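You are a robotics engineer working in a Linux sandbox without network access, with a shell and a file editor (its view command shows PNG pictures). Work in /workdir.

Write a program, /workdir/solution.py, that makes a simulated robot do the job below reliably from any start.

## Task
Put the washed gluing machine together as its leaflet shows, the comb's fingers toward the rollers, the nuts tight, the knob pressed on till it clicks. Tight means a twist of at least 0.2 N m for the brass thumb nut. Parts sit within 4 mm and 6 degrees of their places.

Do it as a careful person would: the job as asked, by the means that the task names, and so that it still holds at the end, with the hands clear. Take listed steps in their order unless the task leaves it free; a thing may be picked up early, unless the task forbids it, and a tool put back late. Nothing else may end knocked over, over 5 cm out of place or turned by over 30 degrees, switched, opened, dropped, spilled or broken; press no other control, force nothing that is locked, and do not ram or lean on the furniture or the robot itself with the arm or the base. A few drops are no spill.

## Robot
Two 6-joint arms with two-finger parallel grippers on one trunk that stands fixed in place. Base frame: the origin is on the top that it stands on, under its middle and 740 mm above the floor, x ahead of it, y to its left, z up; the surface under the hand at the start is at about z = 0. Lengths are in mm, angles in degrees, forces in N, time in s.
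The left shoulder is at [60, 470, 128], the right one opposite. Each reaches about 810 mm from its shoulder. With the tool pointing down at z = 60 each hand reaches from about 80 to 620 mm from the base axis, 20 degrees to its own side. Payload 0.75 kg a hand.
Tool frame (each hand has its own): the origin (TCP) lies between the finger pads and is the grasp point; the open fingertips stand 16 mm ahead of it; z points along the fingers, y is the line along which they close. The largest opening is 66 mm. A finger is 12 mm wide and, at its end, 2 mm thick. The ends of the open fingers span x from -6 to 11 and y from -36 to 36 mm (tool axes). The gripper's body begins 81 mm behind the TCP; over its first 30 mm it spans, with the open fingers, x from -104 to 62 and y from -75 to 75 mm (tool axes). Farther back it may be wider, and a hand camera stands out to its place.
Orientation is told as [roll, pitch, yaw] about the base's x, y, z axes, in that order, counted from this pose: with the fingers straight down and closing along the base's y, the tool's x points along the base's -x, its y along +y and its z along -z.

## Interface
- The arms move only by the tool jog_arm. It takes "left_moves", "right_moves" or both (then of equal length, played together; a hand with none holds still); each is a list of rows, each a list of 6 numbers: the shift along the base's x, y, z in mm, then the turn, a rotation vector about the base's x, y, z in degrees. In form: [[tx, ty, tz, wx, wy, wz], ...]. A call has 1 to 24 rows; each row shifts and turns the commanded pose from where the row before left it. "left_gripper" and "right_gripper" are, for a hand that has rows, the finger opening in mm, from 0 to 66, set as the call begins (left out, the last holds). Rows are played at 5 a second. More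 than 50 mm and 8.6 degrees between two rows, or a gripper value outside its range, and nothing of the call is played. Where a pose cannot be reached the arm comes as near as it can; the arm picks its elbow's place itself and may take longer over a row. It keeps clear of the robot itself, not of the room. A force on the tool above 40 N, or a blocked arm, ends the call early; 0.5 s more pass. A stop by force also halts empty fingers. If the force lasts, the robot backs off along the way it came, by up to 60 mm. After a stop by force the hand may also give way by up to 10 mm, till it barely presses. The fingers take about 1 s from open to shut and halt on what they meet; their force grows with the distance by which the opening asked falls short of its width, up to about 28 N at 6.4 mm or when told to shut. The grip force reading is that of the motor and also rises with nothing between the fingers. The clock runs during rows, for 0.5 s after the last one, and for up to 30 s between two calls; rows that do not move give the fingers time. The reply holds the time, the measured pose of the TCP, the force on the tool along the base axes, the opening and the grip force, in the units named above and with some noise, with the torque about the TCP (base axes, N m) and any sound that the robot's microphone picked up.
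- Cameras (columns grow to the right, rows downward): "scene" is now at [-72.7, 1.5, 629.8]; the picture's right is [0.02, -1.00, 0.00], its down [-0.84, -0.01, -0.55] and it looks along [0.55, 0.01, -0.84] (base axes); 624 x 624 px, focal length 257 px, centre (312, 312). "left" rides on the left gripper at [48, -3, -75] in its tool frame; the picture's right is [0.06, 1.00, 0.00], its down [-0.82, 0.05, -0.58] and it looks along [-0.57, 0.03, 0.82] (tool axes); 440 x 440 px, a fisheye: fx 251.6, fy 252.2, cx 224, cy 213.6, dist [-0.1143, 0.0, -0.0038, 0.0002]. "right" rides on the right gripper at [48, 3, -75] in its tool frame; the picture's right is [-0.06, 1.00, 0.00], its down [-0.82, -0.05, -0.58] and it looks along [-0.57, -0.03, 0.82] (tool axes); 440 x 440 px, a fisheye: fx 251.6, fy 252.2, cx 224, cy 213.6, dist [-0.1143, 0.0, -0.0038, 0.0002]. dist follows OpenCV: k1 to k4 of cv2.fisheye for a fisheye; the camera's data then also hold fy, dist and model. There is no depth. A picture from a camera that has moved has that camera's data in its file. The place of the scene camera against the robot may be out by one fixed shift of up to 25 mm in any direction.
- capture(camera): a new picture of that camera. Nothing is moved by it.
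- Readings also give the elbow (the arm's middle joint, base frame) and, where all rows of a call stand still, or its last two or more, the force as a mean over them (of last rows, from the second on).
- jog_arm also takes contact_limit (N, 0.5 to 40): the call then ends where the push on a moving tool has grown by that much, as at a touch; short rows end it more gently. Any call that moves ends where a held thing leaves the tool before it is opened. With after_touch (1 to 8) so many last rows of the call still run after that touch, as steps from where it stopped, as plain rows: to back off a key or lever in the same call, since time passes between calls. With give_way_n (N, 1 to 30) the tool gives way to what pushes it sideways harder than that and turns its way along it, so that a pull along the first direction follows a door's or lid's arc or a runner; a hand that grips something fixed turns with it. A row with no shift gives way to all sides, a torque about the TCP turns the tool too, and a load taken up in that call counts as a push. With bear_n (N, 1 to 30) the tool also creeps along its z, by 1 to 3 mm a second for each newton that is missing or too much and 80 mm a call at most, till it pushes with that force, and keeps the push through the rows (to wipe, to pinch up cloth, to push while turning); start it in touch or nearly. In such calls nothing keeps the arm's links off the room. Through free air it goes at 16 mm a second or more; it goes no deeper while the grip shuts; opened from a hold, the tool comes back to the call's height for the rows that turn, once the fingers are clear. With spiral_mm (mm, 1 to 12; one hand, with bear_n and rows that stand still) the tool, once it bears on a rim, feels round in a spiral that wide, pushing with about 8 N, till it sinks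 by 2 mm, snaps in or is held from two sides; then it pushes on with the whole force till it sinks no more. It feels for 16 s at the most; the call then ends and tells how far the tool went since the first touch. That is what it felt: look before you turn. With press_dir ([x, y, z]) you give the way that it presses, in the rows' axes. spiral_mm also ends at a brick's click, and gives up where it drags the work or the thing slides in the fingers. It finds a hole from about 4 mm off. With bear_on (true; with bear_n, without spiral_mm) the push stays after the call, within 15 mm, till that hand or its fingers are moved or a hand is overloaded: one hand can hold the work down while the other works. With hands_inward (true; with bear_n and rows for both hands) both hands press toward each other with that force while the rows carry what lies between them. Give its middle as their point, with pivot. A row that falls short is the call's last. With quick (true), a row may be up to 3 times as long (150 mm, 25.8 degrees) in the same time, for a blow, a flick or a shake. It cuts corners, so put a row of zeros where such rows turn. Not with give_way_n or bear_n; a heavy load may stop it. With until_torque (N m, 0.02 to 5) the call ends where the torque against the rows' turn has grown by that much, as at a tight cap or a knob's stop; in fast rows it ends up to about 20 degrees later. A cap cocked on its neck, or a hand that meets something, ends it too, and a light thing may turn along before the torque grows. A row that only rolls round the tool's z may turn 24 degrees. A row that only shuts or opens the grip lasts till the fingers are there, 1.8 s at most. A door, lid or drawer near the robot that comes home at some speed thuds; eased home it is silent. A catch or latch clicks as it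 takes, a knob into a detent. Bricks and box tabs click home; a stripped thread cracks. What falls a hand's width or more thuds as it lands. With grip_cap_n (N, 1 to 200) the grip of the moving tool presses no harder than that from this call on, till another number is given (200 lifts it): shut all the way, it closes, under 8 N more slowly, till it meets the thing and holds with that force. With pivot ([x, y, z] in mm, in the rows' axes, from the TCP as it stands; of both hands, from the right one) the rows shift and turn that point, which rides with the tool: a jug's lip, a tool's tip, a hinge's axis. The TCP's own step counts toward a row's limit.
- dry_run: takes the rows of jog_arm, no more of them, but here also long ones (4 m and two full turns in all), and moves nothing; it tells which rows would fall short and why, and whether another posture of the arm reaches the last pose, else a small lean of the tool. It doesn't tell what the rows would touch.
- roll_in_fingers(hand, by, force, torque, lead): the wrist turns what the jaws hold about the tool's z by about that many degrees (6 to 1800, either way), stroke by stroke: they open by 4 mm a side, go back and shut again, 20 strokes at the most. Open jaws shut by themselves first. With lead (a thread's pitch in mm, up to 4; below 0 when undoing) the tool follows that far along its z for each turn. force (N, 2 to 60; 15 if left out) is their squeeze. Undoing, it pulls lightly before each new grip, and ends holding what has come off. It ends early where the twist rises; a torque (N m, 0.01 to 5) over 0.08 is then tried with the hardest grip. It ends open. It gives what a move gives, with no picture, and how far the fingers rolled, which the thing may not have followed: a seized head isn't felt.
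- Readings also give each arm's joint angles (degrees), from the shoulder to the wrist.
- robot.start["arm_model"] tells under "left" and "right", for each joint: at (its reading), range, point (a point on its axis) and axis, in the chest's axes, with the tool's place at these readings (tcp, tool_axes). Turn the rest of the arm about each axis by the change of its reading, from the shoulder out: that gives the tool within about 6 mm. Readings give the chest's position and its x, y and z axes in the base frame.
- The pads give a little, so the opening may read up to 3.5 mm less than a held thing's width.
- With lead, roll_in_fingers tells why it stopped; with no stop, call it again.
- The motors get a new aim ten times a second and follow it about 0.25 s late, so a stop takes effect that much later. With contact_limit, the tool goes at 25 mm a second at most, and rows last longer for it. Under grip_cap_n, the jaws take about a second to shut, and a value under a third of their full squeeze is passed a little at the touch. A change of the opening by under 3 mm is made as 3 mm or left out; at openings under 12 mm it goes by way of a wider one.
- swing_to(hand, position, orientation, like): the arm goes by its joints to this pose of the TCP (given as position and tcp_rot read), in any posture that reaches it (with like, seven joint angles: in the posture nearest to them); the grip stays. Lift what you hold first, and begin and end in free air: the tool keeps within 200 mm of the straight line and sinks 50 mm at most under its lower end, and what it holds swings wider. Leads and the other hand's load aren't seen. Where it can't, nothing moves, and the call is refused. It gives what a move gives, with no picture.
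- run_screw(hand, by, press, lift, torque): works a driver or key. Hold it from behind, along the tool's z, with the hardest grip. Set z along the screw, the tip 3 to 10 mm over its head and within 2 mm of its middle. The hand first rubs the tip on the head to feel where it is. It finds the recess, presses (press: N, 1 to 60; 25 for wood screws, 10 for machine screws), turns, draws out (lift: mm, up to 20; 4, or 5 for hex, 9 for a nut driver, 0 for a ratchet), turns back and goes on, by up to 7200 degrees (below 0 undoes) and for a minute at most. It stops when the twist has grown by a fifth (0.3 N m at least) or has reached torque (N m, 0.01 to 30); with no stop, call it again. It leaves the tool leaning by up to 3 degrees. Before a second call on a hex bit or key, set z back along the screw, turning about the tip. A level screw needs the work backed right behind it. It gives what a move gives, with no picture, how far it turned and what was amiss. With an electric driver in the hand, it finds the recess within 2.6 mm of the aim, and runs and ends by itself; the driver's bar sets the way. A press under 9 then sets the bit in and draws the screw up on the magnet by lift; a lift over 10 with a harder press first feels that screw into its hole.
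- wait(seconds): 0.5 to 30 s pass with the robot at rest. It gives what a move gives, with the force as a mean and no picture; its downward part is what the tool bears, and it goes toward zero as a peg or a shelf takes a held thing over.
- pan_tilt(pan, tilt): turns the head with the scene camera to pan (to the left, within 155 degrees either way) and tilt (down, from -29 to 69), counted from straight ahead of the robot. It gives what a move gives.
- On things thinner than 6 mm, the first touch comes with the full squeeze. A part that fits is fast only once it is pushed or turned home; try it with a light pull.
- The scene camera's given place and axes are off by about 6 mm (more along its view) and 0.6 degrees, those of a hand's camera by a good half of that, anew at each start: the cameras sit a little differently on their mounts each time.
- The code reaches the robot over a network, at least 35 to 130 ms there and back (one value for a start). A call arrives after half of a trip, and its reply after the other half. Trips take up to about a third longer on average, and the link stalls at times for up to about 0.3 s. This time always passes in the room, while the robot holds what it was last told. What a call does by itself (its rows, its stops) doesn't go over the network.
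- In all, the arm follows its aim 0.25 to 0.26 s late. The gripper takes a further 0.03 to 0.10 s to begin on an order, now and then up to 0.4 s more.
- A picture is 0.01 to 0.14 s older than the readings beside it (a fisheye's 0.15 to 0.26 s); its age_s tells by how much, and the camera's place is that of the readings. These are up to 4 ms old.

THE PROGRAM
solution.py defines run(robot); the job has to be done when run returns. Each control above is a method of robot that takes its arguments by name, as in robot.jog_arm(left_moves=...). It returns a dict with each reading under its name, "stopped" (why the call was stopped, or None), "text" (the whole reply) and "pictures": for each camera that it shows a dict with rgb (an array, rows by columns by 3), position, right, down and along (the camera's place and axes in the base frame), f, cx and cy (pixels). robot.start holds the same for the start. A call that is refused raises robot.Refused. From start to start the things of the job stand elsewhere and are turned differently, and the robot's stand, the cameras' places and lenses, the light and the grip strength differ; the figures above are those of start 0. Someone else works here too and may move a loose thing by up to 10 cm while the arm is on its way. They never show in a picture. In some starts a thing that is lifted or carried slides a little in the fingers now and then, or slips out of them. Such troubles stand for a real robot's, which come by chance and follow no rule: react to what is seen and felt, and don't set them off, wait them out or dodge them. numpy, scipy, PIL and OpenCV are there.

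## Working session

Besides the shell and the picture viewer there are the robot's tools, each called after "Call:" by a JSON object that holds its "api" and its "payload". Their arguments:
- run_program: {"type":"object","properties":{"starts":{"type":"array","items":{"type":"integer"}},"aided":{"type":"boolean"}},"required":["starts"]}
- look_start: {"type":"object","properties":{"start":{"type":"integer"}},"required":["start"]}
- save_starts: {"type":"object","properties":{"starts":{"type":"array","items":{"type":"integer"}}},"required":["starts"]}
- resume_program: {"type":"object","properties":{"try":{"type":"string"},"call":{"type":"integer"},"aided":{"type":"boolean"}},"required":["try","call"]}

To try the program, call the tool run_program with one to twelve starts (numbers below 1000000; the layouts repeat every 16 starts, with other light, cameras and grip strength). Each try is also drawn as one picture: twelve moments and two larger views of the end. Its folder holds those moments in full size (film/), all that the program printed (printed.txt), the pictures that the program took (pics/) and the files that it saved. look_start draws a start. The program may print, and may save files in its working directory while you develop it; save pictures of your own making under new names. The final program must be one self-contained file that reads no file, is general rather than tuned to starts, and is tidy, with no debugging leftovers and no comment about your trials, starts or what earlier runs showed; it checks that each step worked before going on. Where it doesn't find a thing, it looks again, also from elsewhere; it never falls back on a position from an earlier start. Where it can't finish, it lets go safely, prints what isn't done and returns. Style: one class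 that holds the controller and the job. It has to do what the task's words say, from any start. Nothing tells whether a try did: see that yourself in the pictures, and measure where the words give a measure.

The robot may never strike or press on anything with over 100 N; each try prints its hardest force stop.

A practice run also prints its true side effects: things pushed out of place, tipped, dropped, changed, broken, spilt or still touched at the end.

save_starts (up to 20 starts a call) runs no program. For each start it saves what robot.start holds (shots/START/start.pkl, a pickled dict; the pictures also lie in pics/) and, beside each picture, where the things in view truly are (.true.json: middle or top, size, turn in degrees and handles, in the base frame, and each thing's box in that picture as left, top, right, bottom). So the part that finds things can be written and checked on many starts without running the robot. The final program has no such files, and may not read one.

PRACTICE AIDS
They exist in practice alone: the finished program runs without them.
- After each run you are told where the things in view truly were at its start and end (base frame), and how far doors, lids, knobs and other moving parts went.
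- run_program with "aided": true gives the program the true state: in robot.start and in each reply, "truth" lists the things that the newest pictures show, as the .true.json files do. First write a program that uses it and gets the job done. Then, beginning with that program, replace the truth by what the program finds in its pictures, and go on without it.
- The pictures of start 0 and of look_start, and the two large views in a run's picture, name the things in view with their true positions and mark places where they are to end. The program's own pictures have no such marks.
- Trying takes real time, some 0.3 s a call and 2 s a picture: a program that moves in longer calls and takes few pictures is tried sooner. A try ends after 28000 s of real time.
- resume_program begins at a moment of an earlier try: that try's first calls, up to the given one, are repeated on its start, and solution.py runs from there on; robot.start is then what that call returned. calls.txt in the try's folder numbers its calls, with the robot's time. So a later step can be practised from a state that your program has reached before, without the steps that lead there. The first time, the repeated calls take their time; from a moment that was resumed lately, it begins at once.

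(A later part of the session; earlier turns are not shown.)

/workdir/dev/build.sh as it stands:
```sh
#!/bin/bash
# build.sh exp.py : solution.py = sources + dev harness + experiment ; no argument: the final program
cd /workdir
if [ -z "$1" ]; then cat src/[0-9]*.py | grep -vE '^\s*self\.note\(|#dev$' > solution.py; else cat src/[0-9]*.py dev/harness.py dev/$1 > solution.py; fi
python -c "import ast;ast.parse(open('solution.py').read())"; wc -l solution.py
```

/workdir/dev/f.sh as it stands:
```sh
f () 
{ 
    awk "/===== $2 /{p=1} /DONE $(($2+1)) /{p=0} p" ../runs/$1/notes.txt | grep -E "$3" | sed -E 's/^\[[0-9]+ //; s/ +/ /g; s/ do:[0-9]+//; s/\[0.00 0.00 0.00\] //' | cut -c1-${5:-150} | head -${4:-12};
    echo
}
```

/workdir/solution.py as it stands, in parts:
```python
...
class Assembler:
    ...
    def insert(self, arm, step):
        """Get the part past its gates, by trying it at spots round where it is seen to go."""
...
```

Call:
{"api": "run_program", "payload": {"starts": [208,209,210,211,212,213,214,215,220]}}

```text
start 208: the program ran to its end; ended at 1789 s after 943 calls; force stops 1, the hardest at 40 N; side effects: none; picture: runs/045_start208/film.png
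truly, at the start (base frame, mm): glue pan middle [482.0, -75.0, 14.0], turned 92.0 degrees; bronze half bearing middle [157.0, 75.0, 8.0], turned 44.0 degrees; white spacer block middle [400.0, -383.0, 21.0], turned -49.0 degrees; bronze half bearing middle [230.0, -333.0, 8.0], turned -56.0 degrees; black cap bar middle [218.0, -255.0, 6.0], turned -24.0 degrees; bronze half bearing middle [410.0, -177.0, 8.0], turned -88.0 degrees; white spacer block middle [217.0, -165.0, 21.0], turned 94.0 degrees; bronze half bearing middle [305.0, -315.0, 8.0], turned -69.0 degrees; black cap bar middle [406.0, -481.0, 6.0], turned 100.0 degrees; brass glue roller middle [231.0, 277.0, 38.0], turned -177.0 degrees; rubber feed roller middle [300.0, 289.0, 28.0], turned -177.0 degrees; steel metering roller middle [360.0, 293.0, 27.0], turned -177.0 degrees; pick-off comb middle [468.0, 248.0, 22.0], turned 113.0 degrees; brass thumb nut middle [271.0, -396.0, 7.0], turned 132.0 degrees; brass thumb nut middle [392.0, 48.0, 7.0], turned 55.0 degrees; brass thumb nut middle [155.0, -25.0, 7.0], turned -167.0 degrees
truly, at the end (base frame, mm): glue pan middle [299.0, 0.0, 22.0], turned 90.0 degrees; bronze half bearing middle [300.0, 100.0, 44.0], turned 90.0 degrees; white spacer block middle [300.0, 100.0, 73.0], turned 90.0 degrees; bronze half bearing middle [300.0, 100.0, 102.0], turned 90.0 degrees; black cap bar middle [301.0, -100.0, 117.0], turned -89.0 degrees; white spacer block middle [300.0, -100.0, 73.0], turned 90.0 degrees; bronze half bearing middle [300.0, -100.0, 102.0], turned -90.0 degrees; black cap bar middle [300.0, 100.0, 117.0], turned -90.0 degrees; brass glue roller middle [300.0, -6.0, 52.0], turned -180.0 degrees; rubber feed roller middle [300.0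, -1.0, 94.0], turned 0.0 degrees; steel metering roller middle [342.0, 1.0, 52.0], turned -180.0 degrees; pick-off comb middle [262.0, 0.0, 67.0], turned -90.0 degrees; brass thumb nut middle [325.0, -100.0, 130.0], turned 165.0 degrees; brass thumb nut middle [275.0, 100.0, 130.0], turned -31.0 degrees; brass thumb nut middle [325.0, 100.0, 130.0], turned -166.0 degrees; brass thumb nut middle [275.0, -100.0, 130.0], turned -100.0 degrees
[51 160s cpu69] complete [300.00  -6.00]
Setback: no cap bar is seen within reach.
Setback: the right arm was halted: stopped in row 1 (right hand): the force on the tool passed its limit at 40 N (the readings are from after the stop); the commanded pose is now the measured one.
[943 1789s cpu261] undone [] wall 1830 MB 340

start 209: the program ran to its end; ended at 1835 s after 993 calls; force stops 0; side effects: none; picture: runs/045_start209/film.png
truly, at the start (base frame, mm): glue pan middle [438.0, 63.0, 14.0], turned -90.0 degrees; bronze half bearing middle [106.0, 15.0, 8.0], turned 160.0 degrees; white spacer block middle [316.0, 163.0, 21.0], turned 177.0 degrees; bronze half bearing middle [247.0, -305.0, 8.0], turned -53.0 degrees; black cap bar middle [544.0, -462.0, 6.0], turned -86.0 degrees; bronze half bearing middle [270.0, -193.0, 8.0], turned 127.0 degrees; white spacer block middle [557.0, -340.0, 21.0], turned -103.0 degrees; bronze half bearing middle [120.0, -301.0, 8.0], turned -125.0 degrees; black cap bar middle [459.0, -115.0, 6.0], turned 178.0 degrees; brass glue roller middle [261.0, 382.0, 38.0], turned 159.0 degrees; rubber feed roller middle [328.0, 365.0, 28.0], turned 159.0 degrees; steel metering roller middle [384.0, 343.0, 27.0], turned 159.0 degrees; pick-off comb middle [518.0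, 360.0, 11.0], turned -91.0 degrees; brass thumb nut middle [268.0, -410.0, 7.0], turned -132.0 degrees; brass thumb nut middle [197.0, -234.0, 7.0], turned -72.0 degrees; brass thumb nut middle [439.0, -339.0, 7.0], turned -89.0 degrees
truly, at the end (base frame, mm): glue pan middle [300.0, -1.0, 22.0], turned -90.0 degrees; white spacer block middle [300.0, 100.0, 73.0], turned -90.0 degrees; bronze half bearing middle [300.0, 100.0, 102.0], turned 90.0 degrees; black cap bar middle [299.0, 100.0, 117.0], turned 91.0 degrees; white spacer block middle [300.0, -100.0, 73.0], turned -90.0 degrees; bronze half bearing middle [300.0, -100.0, 102.0], turned 90.0 degrees; black cap bar middle [300.0, -100.0, 117.0], turned 90.0 degrees; brass glue roller middle [300.0, -7.0, 52.0], turned -180.0 degrees; rubber feed roller middle [301.0, 0.0, 94.0], turned -180.0 degrees; steel metering roller middle [342.0, 1.0, 52.0], turned 0.0 degrees; pick-off comb middle [262.0, -1.0, 67.0], turned -90.0 degrees; brass thumb nut middle [325.0, -100.0, 130.0], turned -80.0 degrees; brass thumb nut middle [275.0, 100.0, 130.0], turned -40.0 degrees; brass thumb nut middle [275.0, -100.0, 130.0], turned -60.0 degrees; brass thumb nut middle [325.0, 100.0, 130.0], turned 60.0 degrees; black winding knob middle [301.0, -127.0, 52.0], turned 0.0 degrees
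[61 192s cpu79] stee:2 comb:2 [296.00   2.00]
[993 1834s cpu231] undone [] wall 1861 MB 339

start 210: the program ran to its end; ended at 1869 s after 1003 calls; force stops 0; side effects: none; picture: runs/045_start210/film.png
truly, at the start (base frame, mm): glue pan middle [457.0, 92.0, 14.0], turned 105.0 degrees; bronze half bearing middle [559.0, -418.0, 8.0], turned 6.0 degrees; white spacer block middle [178.0, -293.0, 21.0], turned -155.0 degrees; bronze half bearing middle [252.0, -333.0, 8.0], turned -99.0 degrees; black cap bar middle [154.0, -103.0, 6.0], turned 86.0 degrees; bronze half bearing middle [443.0, -228.0, 8.0], turned -81.0 degrees; white spacer block middle [539.0, -348.0, 21.0], turned 129.0 degrees; bronze half bearing middle [376.0, -417.0, 8.0], turned -58.0 degrees; black cap bar middle [321.0, -306.0, 6.0], turned 12.0 degrees; brass glue roller middle [159.0, 244.0, 38.0], turned 174.0 degrees; rubber feed roller middle [229.0, 245.0, 28.0], turned 174.0 degrees; steel metering roller middle [289.0, 239.0, 27.0], turned 174.0 degrees; pick-off comb middle [346.0, 214.0, 24.0], turned 77.0 degrees; brass thumb nut middle [390.0, -273.0, 7.0], turned 144.0 degrees; brass thumb nut middle [68.0, -261.0, 7.0], turned -24.0 degrees; brass thumb nut middle [173.0, -192.0, 7.0], turned -152.0 degrees
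truly, at the end (base frame, mm): glue pan middle [300.0, -50.0, 22.0], turned 90.0 degrees; bronze half bearing middle [300.0, 50.0, 44.0], turned -90.0 degrees; white spacer block middle [300.0, 50.0, 73.0], turned -90.0 degrees; bronze half bearing middle [300.0, -150.0, 102.0], turned -90.0 degrees; black cap bar middle [300.0, 50.0, 117.0], turned -90.0 degrees; white spacer block middle [300.0, -150.0, 73.0], turned -90.0 degrees; bronze half bearing middle [300.0, 50.0, 102.0], turned 90.0 degrees; black cap bar middle [300.0, -150.0, 117.0], turned -89.0 degrees; brass glue roller middle [300.0, -57.0, 52.0], turned 180.0 degrees; rubber feed roller middle [299.0, -51.0, 94.0], turned 0.0 degrees; steel metering roller middle [342.0, -51.0, 52.0], turned 0.0 degrees; pick-off comb middle [263.0, -51.0, 67.0], turned -90.0 degrees; brass thumb nut middle [325.0, 50.0, 130.0], turned -150.0 degrees; brass thumb nut middle [325.0, -150.0, 130.0], turned -70.0 degrees; brass thumb nut middle [275.0, 50.0, 130.0], turned -135.0 degrees; brass thumb nut middle [275.0, -150.0, 130.0], turned -59.0 degrees
[53 170s cpu70] spac:3 [303.00 -48.00]
Setback: the pan does not lie where it was seen.
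Setback: the steel roller does not go home.
[1003 1869s cpu220] undone [] wall 1857 MB 370

start 211: the program ran to its end; ended at 1877 s after 984 calls; force stops 0; side effects: none; picture: runs/045_start211/film.png
truly, at the start (base frame, mm): 
truly, at the end (base frame, mm): glue pan middle [301.0, -49.0, 22.0], turned -90.0 degrees; white spacer block middle [300.0, 50.0, 73.0], turned 90.0 degrees; bronze half bearing middle [300.0, 50.0, 102.0], turned -90.0 degrees; black cap bar middle [300.0, -150.0, 117.0], turned 90.0 degrees; bronze half bearing middle [300.0, 50.0, 44.0], turned 90.0 degrees; white spacer block middle [300.0, -150.0, 73.0], turned -91.0 degrees; bronze half bearing middle [300.0, -150.0, 102.0], turned -90.0 degrees; black cap bar middle [301.0, 50.0, 117.0], turned 90.0 degrees; brass glue roller middle [300.0, -56.0, 52.0], turned 180.0 degrees; rubber feed roller middle [300.0, -50.0, 94.0], turned 0.0 degrees; steel metering roller middle [342.0, -50.0, 52.0], turned -180.0 degrees; pick-off comb middle [263.0, -51.0, 67.0], turned -90.0 degrees; brass thumb nut middle [275.0, -150.0, 130.0], turned -90.0 degrees; brass thumb nut middle [325.0, 50.0, 130.0], turned -179.0 degrees; brass thumb nut middle [275.0, 50.0, 130.0], turned -143.0 degrees; brass thumb nut middle [325.0, -150.0, 130.0], turned 15.0 degrees
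[55 185s cpu77] stee:2 comb:2 [297.00 -47.00]
Setback: the bearing slipped out of the right hand.
Setback: the bearing slipped out of the right hand.
Setback: the bearing slipped out of the right hand.
Setback: the nut slipped out of the right hand.
[984 1877s cpu282] undone [] wall 1970 MB 335

start 212: the program ran to its end; ended at 2345 s after 1193 calls; force stops 0; side effects: none; picture: runs/045_start212/film.png
truly, at the start (base frame, mm): glue pan middle [451.0, -44.0, 14.0], turned 95.0 degrees; bronze half bearing middle [167.0, -90.0, 8.0], turned -143.0 degrees; white spacer block middle [312.0, -285.0, 21.0], turned 158.0 degrees; bronze half bearing middle [119.0, -324.0, 8.0], turned -130.0 degrees; black cap bar middle [445.0, -175.0, 6.0], turned -67.0 degrees; bronze half bearing middle [164.0, -226.0, 8.0], turned -60.0 degrees; white spacer block middle [254.0, -517.0, 21.0], turned -1.0 degrees; bronze half bearing middle [278.0, -350.0, 8.0], turned -125.0 degrees; black cap bar middle [476.0, -349.0, 6.0], turned 105.0 degrees; brass glue roller middle [159.0, 262.0, 38.0], turned 178.0 degrees; rubber feed roller middle [228.0, 267.0, 28.0], turned 178.0 degrees; steel metering roller middle [288.0, 264.0, 27.0], turned 178.0 degrees; pick-off comb middle [498.0, 275.0, 11.0], turned 89.0 degrees; brass thumb nut middle [378.0, -384.0, 7.0], turned -1.0 degrees; brass thumb nut middle [208.0, -543.0, 7.0], turned -2.0 degrees; brass thumb nut middle [333.0, -384.0, 7.0], turned -77.0 degrees
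truly, at the end (base frame, mm): glue pan middle [300.0, -49.0, 22.0], turned 90.0 degrees; bronze half bearing middle [300.0, 50.0, 44.0], turned -90.0 degrees; white spacer block middle [300.0, -150.0, 73.0], turned 90.0 degrees; bronze half bearing middle [300.0, -150.0, 102.0], turned 90.0 degrees; black cap bar middle [300.0, -150.0, 117.0], turned 90.0 degrees; white spacer block middle [300.0, 50.0, 73.0], turned 90.0 degrees; bronze half bearing middle [300.0, 50.0, 102.0], turned 90.0 degrees; black cap bar middle [300.0, 50.0, 117.0], turned 90.0 degrees; brass glue roller middle [299.0, -56.0, 52.0], turned 180.0 degrees; rubber feed roller middle [300.0, -50.0, 94.0], turned 180.0 degrees; steel metering roller middle [342.0, -50.0, 52.0], turned 0.0 degrees; pick-off comb middle [263.0, -50.0, 67.0], turned -90.0 degrees; brass thumb nut middle [275.0, 50.0, 130.0], turned 50.0 degrees; brass thumb nut middle [325.0, -150.0, 130.0], turned 76.0 degrees; brass thumb nut middle [325.0, 50.0, 130.0], turned -31.0 degrees; brass thumb nut middle [275.0, -150.0, 130.0], turned 24.0 degrees
[57 181s cpu78] complete [299.00 -51.00]
Setback: the comb slipped out of the left hand.
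Setback: the comb slipped out of the left hand.
Setback: the steel roller slipped out of the left hand.
Setback: the right arm was halted: it would meet the robot's body.
Setback: the bearing slipped out of the right hand.
Setback: the bearing slipped out of the right hand.
Setback: the bearing slipped out of the right hand.
[1193 2345s cpu401] undone [] wall 2325 MB 374

start 213: the program ran to its end; ended at 1909 s after 1012 calls; force stops 0; side effects: none; picture: runs/045_start213/film.png
truly, at the start (base frame, mm): glue pan middle [474.0, 17.0, 14.0], turned -94.0 degrees; bronze half bearing middle [491.0, -535.0, 8.0], turned 41.0 degrees; white spacer block middle [269.0, -450.0, 21.0], turned -48.0 degrees; bronze half bearing middle [306.0, -320.0, 8.0], turned -71.0 degrees; black cap bar middle [444.0, -149.0, 6.0], turned 46.0 degrees; bronze half bearing middle [256.0, -213.0, 8.0], turned -90.0 degrees; white spacer block middle [217.0, -95.0, 21.0], turned -174.0 degrees; bronze half bearing middle [149.0, -363.0, 8.0], turned -96.0 degrees; black cap bar middle [381.0, -390.0, 6.0], turned 122.0 degrees; brass glue roller middle [180.0, 287.0, 38.0], turned 175.0 degrees; rubber feed roller middle [250.0, 288.0, 28.0], turned 175.0 degrees; steel metering roller middle [310.0, 282.0, 27.0], turned 175.0 degrees; pick-off comb middle [452.0, 310.0, 19.0], turned 18.0 degrees; brass thumb nut middle [369.0, -519.0, 7.0], turned -155.0 degrees; brass thumb nut middle [127.0, -86.0, 7.0], turned 8.0 degrees; brass thumb nut middle [229.0, -255.0, 7.0], turned -76.0 degrees
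truly, at the end (base frame, mm): glue pan middle [299.0, -49.0, 22.0], turned -90.0 degrees; bronze half bearing middle [300.0, 50.0, 44.0], turned 90.0 degrees; white spacer block middle [300.0, 50.0, 73.0], turned 90.0 degrees; bronze half bearing middle [300.0, 50.0, 102.0], turned 90.0 degrees; black cap bar middle [300.0, -150.0, 117.0], turned -90.0 degrees; white spacer block middle [300.0, -150.0, 73.0], turned -90.0 degrees; bronze half bearing middle [300.0, -150.0, 102.0], turned 90.0 degrees; black cap bar middle [301.0, 50.0, 117.0], turned -90.0 degrees; brass glue roller middle [300.0, -57.0, 52.0], turned -180.0 degrees; rubber feed roller middle [300.0, -51.0, 94.0], turned 0.0 degrees; steel metering roller middle [342.0, -51.0, 52.0], turned -180.0 degrees; pick-off comb middle [263.0, -50.0, 67.0], turned -90.0 degrees; brass thumb nut middle [275.0, 50.0, 130.0], turned -86.0 degrees; brass thumb nut middle [325.0, 50.0, 130.0], turned -4.0 degrees; brass thumb nut middle [275.0, -150.0, 130.0], turned -123.0 degrees; brass thumb nut middle [325.0, -150.0, 130.0], turned -3.0 degrees
[61 192s cpu77] complete [304.00 -54.00]
Setback: the pan slipped out of the left hand.
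Setback: the comb does not lie where it was seen.
Setback: the spacer slipped out of the right hand.
Setback: the rubber roller slipped out of the left hand.
Setback: the right arm was halted: it would meet the robot's body.
Setback: the right arm was halted: it would meet the robot's body.
Setback: the bearing slipped out of the right hand.
[1012 1909s cpu292] undone [] wall 1981 MB 362

start 214: the program ran to its end; ended at 1918 s after 1020 calls; force stops 0; side effects: none; picture: runs/045_start214/film.png
truly, at the start (base frame, mm): 
truly, at the end (base frame, mm): glue pan middle [300.0, 0.0, 22.0], turned -89.0 degrees; bronze half bearing middle [300.0, 100.0, 44.0], turned -90.0 degrees; white spacer block middle [300.0, -100.0, 73.0], turned -90.0 degrees; bronze half bearing middle [300.0, -100.0, 102.0], turned 90.0 degrees; black cap bar middle [299.0, 100.0, 117.0], turned 90.0 degrees; white spacer block middle [300.0, 100.0, 73.0], turned -90.0 degrees; bronze half bearing middle [300.0, 100.0, 102.0], turned 90.0 degrees; black cap bar middle [300.0, -100.0, 117.0], turned 89.0 degrees; brass glue roller middle [300.0, -7.0, 52.0], turned -180.0 degrees; rubber feed roller middle [300.0, -1.0, 94.0], turned 0.0 degrees; steel metering roller middle [342.0, -1.0, 52.0], turned 0.0 degrees; pick-off comb middle [262.0, -1.0, 67.0], turned -90.0 degrees; brass thumb nut middle [325.0, 100.0, 130.0], turned 11.0 degrees; brass thumb nut middle [325.0, -100.0, 130.0], turned 161.0 degrees; brass thumb nut middle [275.0, -100.0, 130.0], turned -105.0 degrees; brass thumb nut middle [275.0, 100.0, 130.0], turned 21.0 degrees
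[57 180s cpu75] complete [300.00   2.00]
[1020 1918s cpu226] undone [] wall 1879 MB 339

start 215: the program ran to its end; ended at 1844 s after 1026 calls; force stops 0; side effects: none; picture: runs/045_start215/film.png
truly, at the start (base frame, mm): 
truly, at the end (base frame, mm): glue pan middle [300.0, -49.0, 22.0], turned 90.0 degrees; bronze half bearing middle [300.0, 50.0, 44.0], turned 90.0 degrees; white spacer block middle [300.0, 50.0, 73.0], turned -90.0 degrees; bronze half bearing middle [300.0, 50.0, 102.0], turned 90.0 degrees; black cap bar middle [299.0, -150.0, 117.0], turned 91.0 degrees; white spacer block middle [300.0, -150.0, 73.0], turned 90.0 degrees; bronze half bearing middle [300.0, -150.0, 102.0], turned -90.0 degrees; black cap bar middle [300.0, 50.0, 117.0], turned -90.0 degrees; brass glue roller middle [300.0, -56.0, 52.0], turned -180.0 degrees; rubber feed roller middle [300.0, -51.0, 94.0], turned -180.0 degrees; steel metering roller middle [342.0, -51.0, 52.0], turned 180.0 degrees; pick-off comb middle [262.0, -50.0, 67.0], turned -90.0 degrees; brass thumb nut middle [325.0, 50.0, 130.0], turned 23.0 degrees; brass thumb nut middle [325.0, -150.0, 130.0], turned 171.0 degrees; brass thumb nut middle [275.0, -150.0, 130.0], turned -155.0 degrees; brass thumb nut middle [275.0, 50.0, 130.0], turned -88.0 degrees
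[53 167s cpu70] complete [294.00 -50.00]
Setback: the bearing does not lie where it was seen.
[1026 1844s cpu234] undone [] wall 1876 MB 353

start 220: the program ran to its end; ended at 2161 s after 1178 calls; force stops 0; side effects: none; picture: runs/045_start220/film.png
truly, at the start (base frame, mm): 
truly, at the end (base frame, mm): glue pan middle [201.0, -49.0, 22.0], turned 90.0 degrees; white spacer block middle [200.0, -150.0, 73.0], turned 90.0 degrees; bronze half bearing middle [200.0, -150.0, 102.0], turned -90.0 degrees; black cap bar middle [200.0, -151.0, 117.0], turned 90.0 degrees; bronze half bearing middle [200.0, 50.0, 44.0], turned -90.0 degrees; white spacer block middle [200.0, 50.0, 73.0], turned 90.0 degrees; bronze half bearing middle [200.0, 50.0, 102.0], turned 90.0 degrees; black cap bar middle [199.0, 49.0, 117.0], turned -90.0 degrees; brass glue roller middle [200.0, -56.0, 52.0], turned -180.0 degrees; rubber feed roller middle [200.0, -50.0, 94.0], turned 180.0 degrees; steel metering roller middle [242.0, -49.0, 52.0], turned 180.0 degrees; pick-off comb middle [163.0, -50.0, 67.0], turned -90.0 degrees; brass thumb nut middle [175.0, 50.0, 130.0], turned -100.0 degrees; brass thumb nut middle [175.0, -150.0, 130.0], turned 111.0 degrees; brass thumb nut middle [225.0, -150.0, 130.0], turned -135.0 degrees; brass thumb nut middle [225.0, 50.0, 130.0], turned 33.0 degrees
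[51 177s cpu76] comb:2 [200.00 -50.00]
Setback: the cap bar does not go in.
Setback: the nut is not seen in the fingers.
[1178 2161s cpu217] undone [] wall 2094 MB 368
```

```bash
cd /workdir/dev; grep -B6 -A8 "force on the tool passed its limit at 40 N (the readings$" ../runs/045_start208/notes.txt | sed -E 's/ +/ /g' | cut -c1-170; for r in 211 212 213; do echo $r; grep -E "PLAN|gap|SETBACK" ../runs/045_start$r/notes.txt | grep -B2 "slipped" | sed -E 's/^\[[0-9]+ //; s/ +/ /g; s/:[0-9]+//g; s/ x \[.*//; s/ (trace|play)//g' | cut -c1-130; done
```

```text
211
690s L104] PLAN bearing right 16.65 False [ 243.39 -366.04 6.86] tool z [-0.01 -0.01 -1.00]
722s L106] gap 18.2 33.3
724s L106] SETBACK the bearing slipped out of the right hand do fetch take grab shift
729s L107] PLAN bearing right 16.72 False [ 181.29 -325.08 6.14] tool z [ 0.00 -0.01 -1.00]
760s L109] gap 18.2 32.9
762s L109] SETBACK the bearing slipped out of the right hand do fetch take grab shift
--
867s L123] PLAN bearing right 2.94 True [ 238.41 -369.69 6.31] tool z [-0.00 -0.00 -1.00]
889s L125] gap 18.2 32.6
891s L125] SETBACK the bearing slipped out of the right hand do fetch take grab shift
--
1199s L164] PLAN nut right 18.01 False [ 256.64 -421.18 6.36] tool z [-0.00 -0.00 -1.00]
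1219s L166] gap 24.3 33.2
1221s L166] SETBACK the nut slipped out of the right hand do fetch take grab shift
212
395s L59] PLAN comb left 2.23 True [507.75 274.00 18.03] tool z [ 0.00 0.11 -0.99]
417s L61] gap 5.2 33.1
420s L61] SETBACK the comb slipped out of the left hand do fetch take grab shift
426s L62] PLAN comb left 3.06 True [497.88 277.91 13.26] tool z [ 0.00 0.16 -0.99]
456s L64] gap 5.2 32.7
463s L65] SETBACK the comb slipped out of the left hand do mount approach travel follow
--
522s L74] PLAN steel roller left 5.19 True [287.60 262.91 24.66] tool z [-0.01 -0.30 -0.95]
550s L77] gap 29.2 32.8
552s L77] SETBACK the steel roller slipped out of the left hand do fetch take grab shift
--
923s L127] PLAN bearing right 25.23 False [ 117.57 -324.53 7.52] tool z [ 0.34 -0.29 -0.89]
945s L129] gap 18.5 32.9
952s L130] SETBACK the bearing slipped out of the right hand do fetch set_down travel follow
--
1088s L146] PLAN bearing right 2.62 True [ 99.81 -107.65 7.25] tool z [ 0.00 0.00 -1.00]
1106s L148] gap 18.1 33.2
1111s L149] SETBACK the bearing slipped out of the right hand do mount approach travel follow
--
1214s L160] PLAN bearing right 2.66 True [ 98.05 -188.40 8.23] tool z [ 0.00 0.00 -1.00]
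1241s L163] gap 18.1 33.0
1243s L163] SETBACK the bearing slipped out of the right hand do fetch take grab shift
213
280s L44] PLAN pan left 4.56 True [479.38 11.50 13.99] tool z [ 0.00 -0.17 -0.99]
311s L46] gap 1.3 32.7
317s L47] SETBACK the pan slipped out of the left hand do mount approach travel follow
--
641s L97] PLAN spacer right 1.11 True [ 178.00 -210.63 21.35] tool z [ 0.01 -0.01 -1.00]
654s L99] gap 18.3 32.8
656s L99] SETBACK the spacer slipped out of the right hand do fetch take grab shift
--
712s L108] PLAN rubber roller left 3.12 True [255.87 285.54 28.45] tool z [-0.03 -0.31 -0.95]
731s L110] gap 31.3 33.1
734s L110] SETBACK the rubber roller slipped out of the left hand do fetch take grab shift
--
946s L137] PLAN bearing right 29.34 False [ 151.75 -366.10 7.37] tool z [-0.04 -0.31 -0.95]
974s L139] gap 31.1 33.5
983s L141] SETBACK the bearing slipped out of the right hand do fetch set_down glide follow
```

View /workdir/runs/045_start212/film.png

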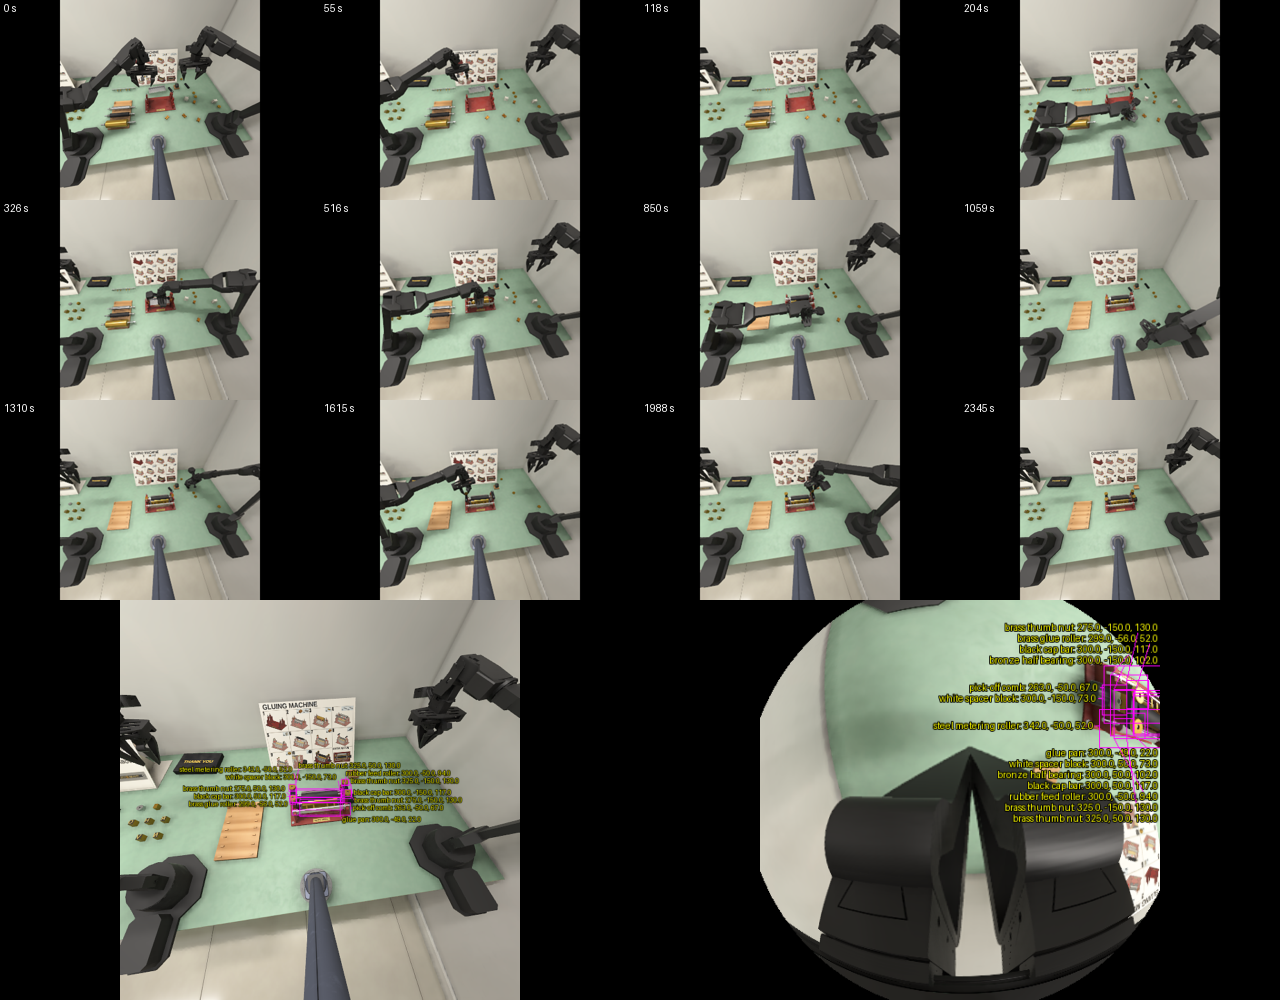

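```bash
cd /workdir/dev; grep -B5 -A7 "STOP.*force on the tool" ../runs/045_start208/notes.txt | sed -E 's/ +/ /g' | cut -c1-150; echo; source f.sh; f 045_start210 5 "PLAN|PECK|LOW|CHECK|SETB" 14 140; f 045_start220 11 "PLAN|PECK|LOW|CHECK|SETB" 22 120; f 045_start220 12 "PLAN|PECK|LOW|CHECK|SETB" 22 120
```

```text
[853 1645s L205] line_up 2 [0.09 0.43 0.14] [-0.22 0.26 -0.45]
[863 1663s L206] line_up 2 [ 0.24 -0.23 0.74] [-0.08 0.08 -0.82]
[873 1680s L207] line_up 2 [0.31 0.35 0.44] [-0.15 0.17 -0.43]
[883 1699s L208] line_up 2 [ 0.23 0.39 -0.33] [ 0.05 0.26 -0.32]
[886 1704s L208] IDLE 7 0.08
[893 1710s L208] STOP stopped in row 1 (right hand): the force on the tool passed its limit at 40 N (the reading
[893 1710s L208] SETBACK the right arm was halted: stopped in row 1 (right hand): the force on the tool passed its limit at 40 N (the readings are fro
[897 1716s L209] ===== 16 nut
[904 1727s L211] line_up 2 [-0.21 0.45 0.11] [-0.07 -0.14 -0.37]
[907 1730s L211] IDLE 1 0.1
[913 1735s L211] TWIST 0.39 [-0.07 0.05 0.16 0.18 0.26 0.36 0.44]
[917 1740s L211] DONE 17 call 917 wall 1769
[917 1740s L211] ===== 17 knob

466s L68] PLAN steel roller left 5.88 True [289.59 240.70 22.60] tool z [-0.03 -0.31 -0.95] x [ 0.09 0.95 -0.31]
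500s L74] PECK False [-0.10 0.09 22.37 -1.28 0.09 -0.03] short -4.42 [-0.2, 1.4, 0.7]
501s L75] LOW [ 1.00 -0.70 15.75 -4.29 -0.09 -0.55] short 24.14 [-1.8, 4.4, 2.1]
503s L76] LOW [ 1.08 -0.67 15.11 -4.81 -0.29 -0.40] short 24.52 [-0.9, 3.1, 13.6]
508s L77] LOW [ 0.94 -0.66 15.55 -4.50 -0.10 -0.46] short 24.35 [-1.7, 8.0, 14.8]
508s L78] LOW [ 0.92 -0.55 15.48 -4.59 -0.10 -0.48] short 24.45 [-1.7, 8.0, 14.8]
508s L78] SETBACK the steel roller does not go home mount:1855 put_in:1843 lower:1838
537s L82] PLAN steel roller left 5.54 True [281.72 251.83 23.80] tool z [ 0.03 0.31 -0.95] x [0.10 0.95 0.31]
591s L89] PECK False [-0.06 0.20 21.62 -0.47 0.43 -0.11] short -6.76 [0.0, 0.3, -1.2]
592s L90] LOW [-0.09 -0.09 13.45 -0.37 0.33 -0.22] short 14.17 [0.9, -0.9, -0.6]
603s L91] CHECK [ 1.00 -2.12 -1.75 0.22 0.00 -0.25] -1.32

765s L112] PLAN cap bar right 4.97 True [ 239.83 -454.86 5.61] tool z [-0.10 -0.12 -0.99] x [-0.68 -0.72 0.16]
801s L118] PECK False [ 1.09 0.35 21.91 0.30 0.46 1.09] short -0.26 [0.1, 4.6, 9.7]
805s L119] PECK True [ 2.17 1.36 21.91 0.43 0.80 1.01] short -0.03 [1.5, 4.0, 9.9]
816s L120] PECK False [ 0.52 -0.48 13.95 -0.33 -1.26 0.10] short -7.72 [0.3, 3.8, 0.6]
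818s L121] PECK False [-0.03 -0.19 11.42 0.42 -1.04 0.86] short 2.12 [0.3, 2.8, 11.1]
822s L122] PECK True [-0.02 -0.30 11.48 0.60 -1.37 0.71] short 2.41 [-0.5, 3.9, 11.3]
834s L123] PECK False [0.55 0.05 0.00] [ 0.40 -0.94 12.39 0.30 -0.01 -0.19] short -10.05 [-0.1, 3.0, 0.2]
836s L124] PECK False [0.55 0.05 0.00] [ 0.52 -0.12 10.98 0.85 -0.60 0.22] short 1.48 [-0.7, 2.4, 11.3]
840s L125] PECK True [0.55 0.05 0.00] [ 0.60 -0.37 10.57 1.07 -0.13 0.16] short 0.82 [0.4, 3.5, 10.6]
854s L126] PECK False [-0.62 0.47 0.00] [ 0.30 0.32 11.28 0.36 -0.75 0.40] short -10.7 [-0.3, 3.8, 6.6]
855s L127] PECK False [-0.62 0.47 0.00] [ 0.12 0.38 10.41 1.33 0.56 0.26] short 0.96 [-0.4, 3.0, 12.6]
859s L128] PECK True [-0.62 0.47 0.00] [ 0.08 0.15 10.48 1.21 0.61 0.22] short 1.04 [0.6, 2.3, 11.4]
868s L129] PECK False [ 0.17 -0.94 0.00] [ 0.06 -1.09 15.44 0.04 -0.94 -0.10] short -6.47 [-0.1, 1.5, 1.5]
870s L130] PECK False [ 0.17 -0.94 0.00] [ 0.11 -1.16 9.75 0.71 1.23 0.19] short 0.62 [-0.9, 1.6, 12.8]
874s L131] PECK True [ 0.17 -0.94 0.00] [ 0.10 -0.15 11.05 0.80 -0.45 0.58] short 1.45 [-1.0, 2.2, 11.7]
887s L132] PECK False [0.59 0.93 0.00] [ 3.25 0.42 22.36 0.37 -0.24 0.21] short 0.06 [0.5, 4.5, 10.3]
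891s L133] PECK True [0.59 0.93 0.00] [ 3.62 0.18 21.92 0.75 0.18 0.02] short -0.35 [0.5, 6.2, 9.5]
904s L134] PECK False [-1.19 -0.32 0.00] [ 0.78 1.33 21.88 0.88 0.98 0.27] short 0.12 [0.0, 5.5, 10.0]
908s L135] PECK True [-1.19 -0.32 0.00] [ 0.42 -0.40 14.91 -0.06 -0.12 -0.22] short -7.51 [-1.3, 3.6, 2.0]
910s L136] PECK False [-1.19 -0.32 0.00] [ 0.24 0.42 11.56 0.81 -1.36 0.34] short 2.52 [-0.1, 3.8, 11.2]
914s L137] PECK True [-1.19 -0.32 0.00] [ 0.22 0.28 11.14 0.62 -0.86 0.25] short 1.77 [0.2, 2.5, 10.6]
927s L138] PECK False [ 1.19 -0.62 0.00] [ 0.25 0.11 17.21 -0.11 -0.33 -0.25] short -5.07 [0.0, 1.5, 0.9]

1167s L178] PLAN cap bar right 0.4 True [ 237.14 -455.54 6.58] tool z [ 0.00 0.00 -1.00] x [-0.69 -0.73 -0.00]
1205s L184] PECK False [-0.00 0.62 14.79 0.06 0.02 0.20] short -7.69 [0.5, 1.3, 0.6]
1207s L185] PECK False [-0.19 -0.50 1.82 0.18 0.02 0.28] short -8.13 [-1.3, 1.0, 0.5]
1211s L186] CHECK [ 0.26 -0.46 -0.73 0.39 -1.01 0.17] -0.05
```

```bash
cd /workdir; cp -r src src_bak11; dev/build.sh; grep -n "#" solution.py | grep -v "# ----" | sed -E 's/^([0-9]+):.*# /\1: /' ; grep -nE "print\(|open\(|pickle|import " solution.py; awk 'length>120' solution.py | wc -l; python -c "import sys; sys.path.insert(0,'.'); import solution; print('ok')"; rm -rf __pycache__
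```

```text
2080 solution.py
17: a step did not go as planned and has to be taken up again
85: of the housing at the upper arm's bend
88: how far each joint trails its aim
89: and how far it gives, per N m
90: middle of the fingertips, tool axes
290: a side plate's columns: from x, to x, top
291: half the depth and width of the frame's foot, and its height
296: on the foot, and of much the same colour as brass
366: its outside mirrors the mat
371: its end for the knob
380: where the comb has its fingers
393: these look much the same either way round, and fit only one way
411: N m, for a nut
412: the wrist turns a nut from so far on one side to so far on the other
413: a nut has to be held near the tool's axis
414: in the leaflet's order
429: the widest search in a picture, in pixels
430: a blurred edge lies in its true place only in linear light
431: the tints that pixels are sorted by
432: of each tint for a colour
957: maps have one cell per mm
958: how far to the left of the frame its parts may lie
1021: the cost of setting a part down on its way
1212: What is unknown: the frame's x, y and yaw, then for each arm its joints' offsets, their
1213: give under weight and its camera's place.
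1795: a stretched arm is stiff along its length
1894: held off its middle, it pushes the hand aside
6:import contextlib
7:import functools
8:import itertools
9:import math
10:from types import SimpleNamespace as Record
12:import cv2
13:import numpy as np
14:from scipy.spatial.transform import Rotation
2037:                print(f"Setback: {setback}.")
2078:        print(f"Not done: step {number + 1}, the {STEPS[number].kind.name}.")
2080:        print("The gluing machine is put together.")
0
ok
```

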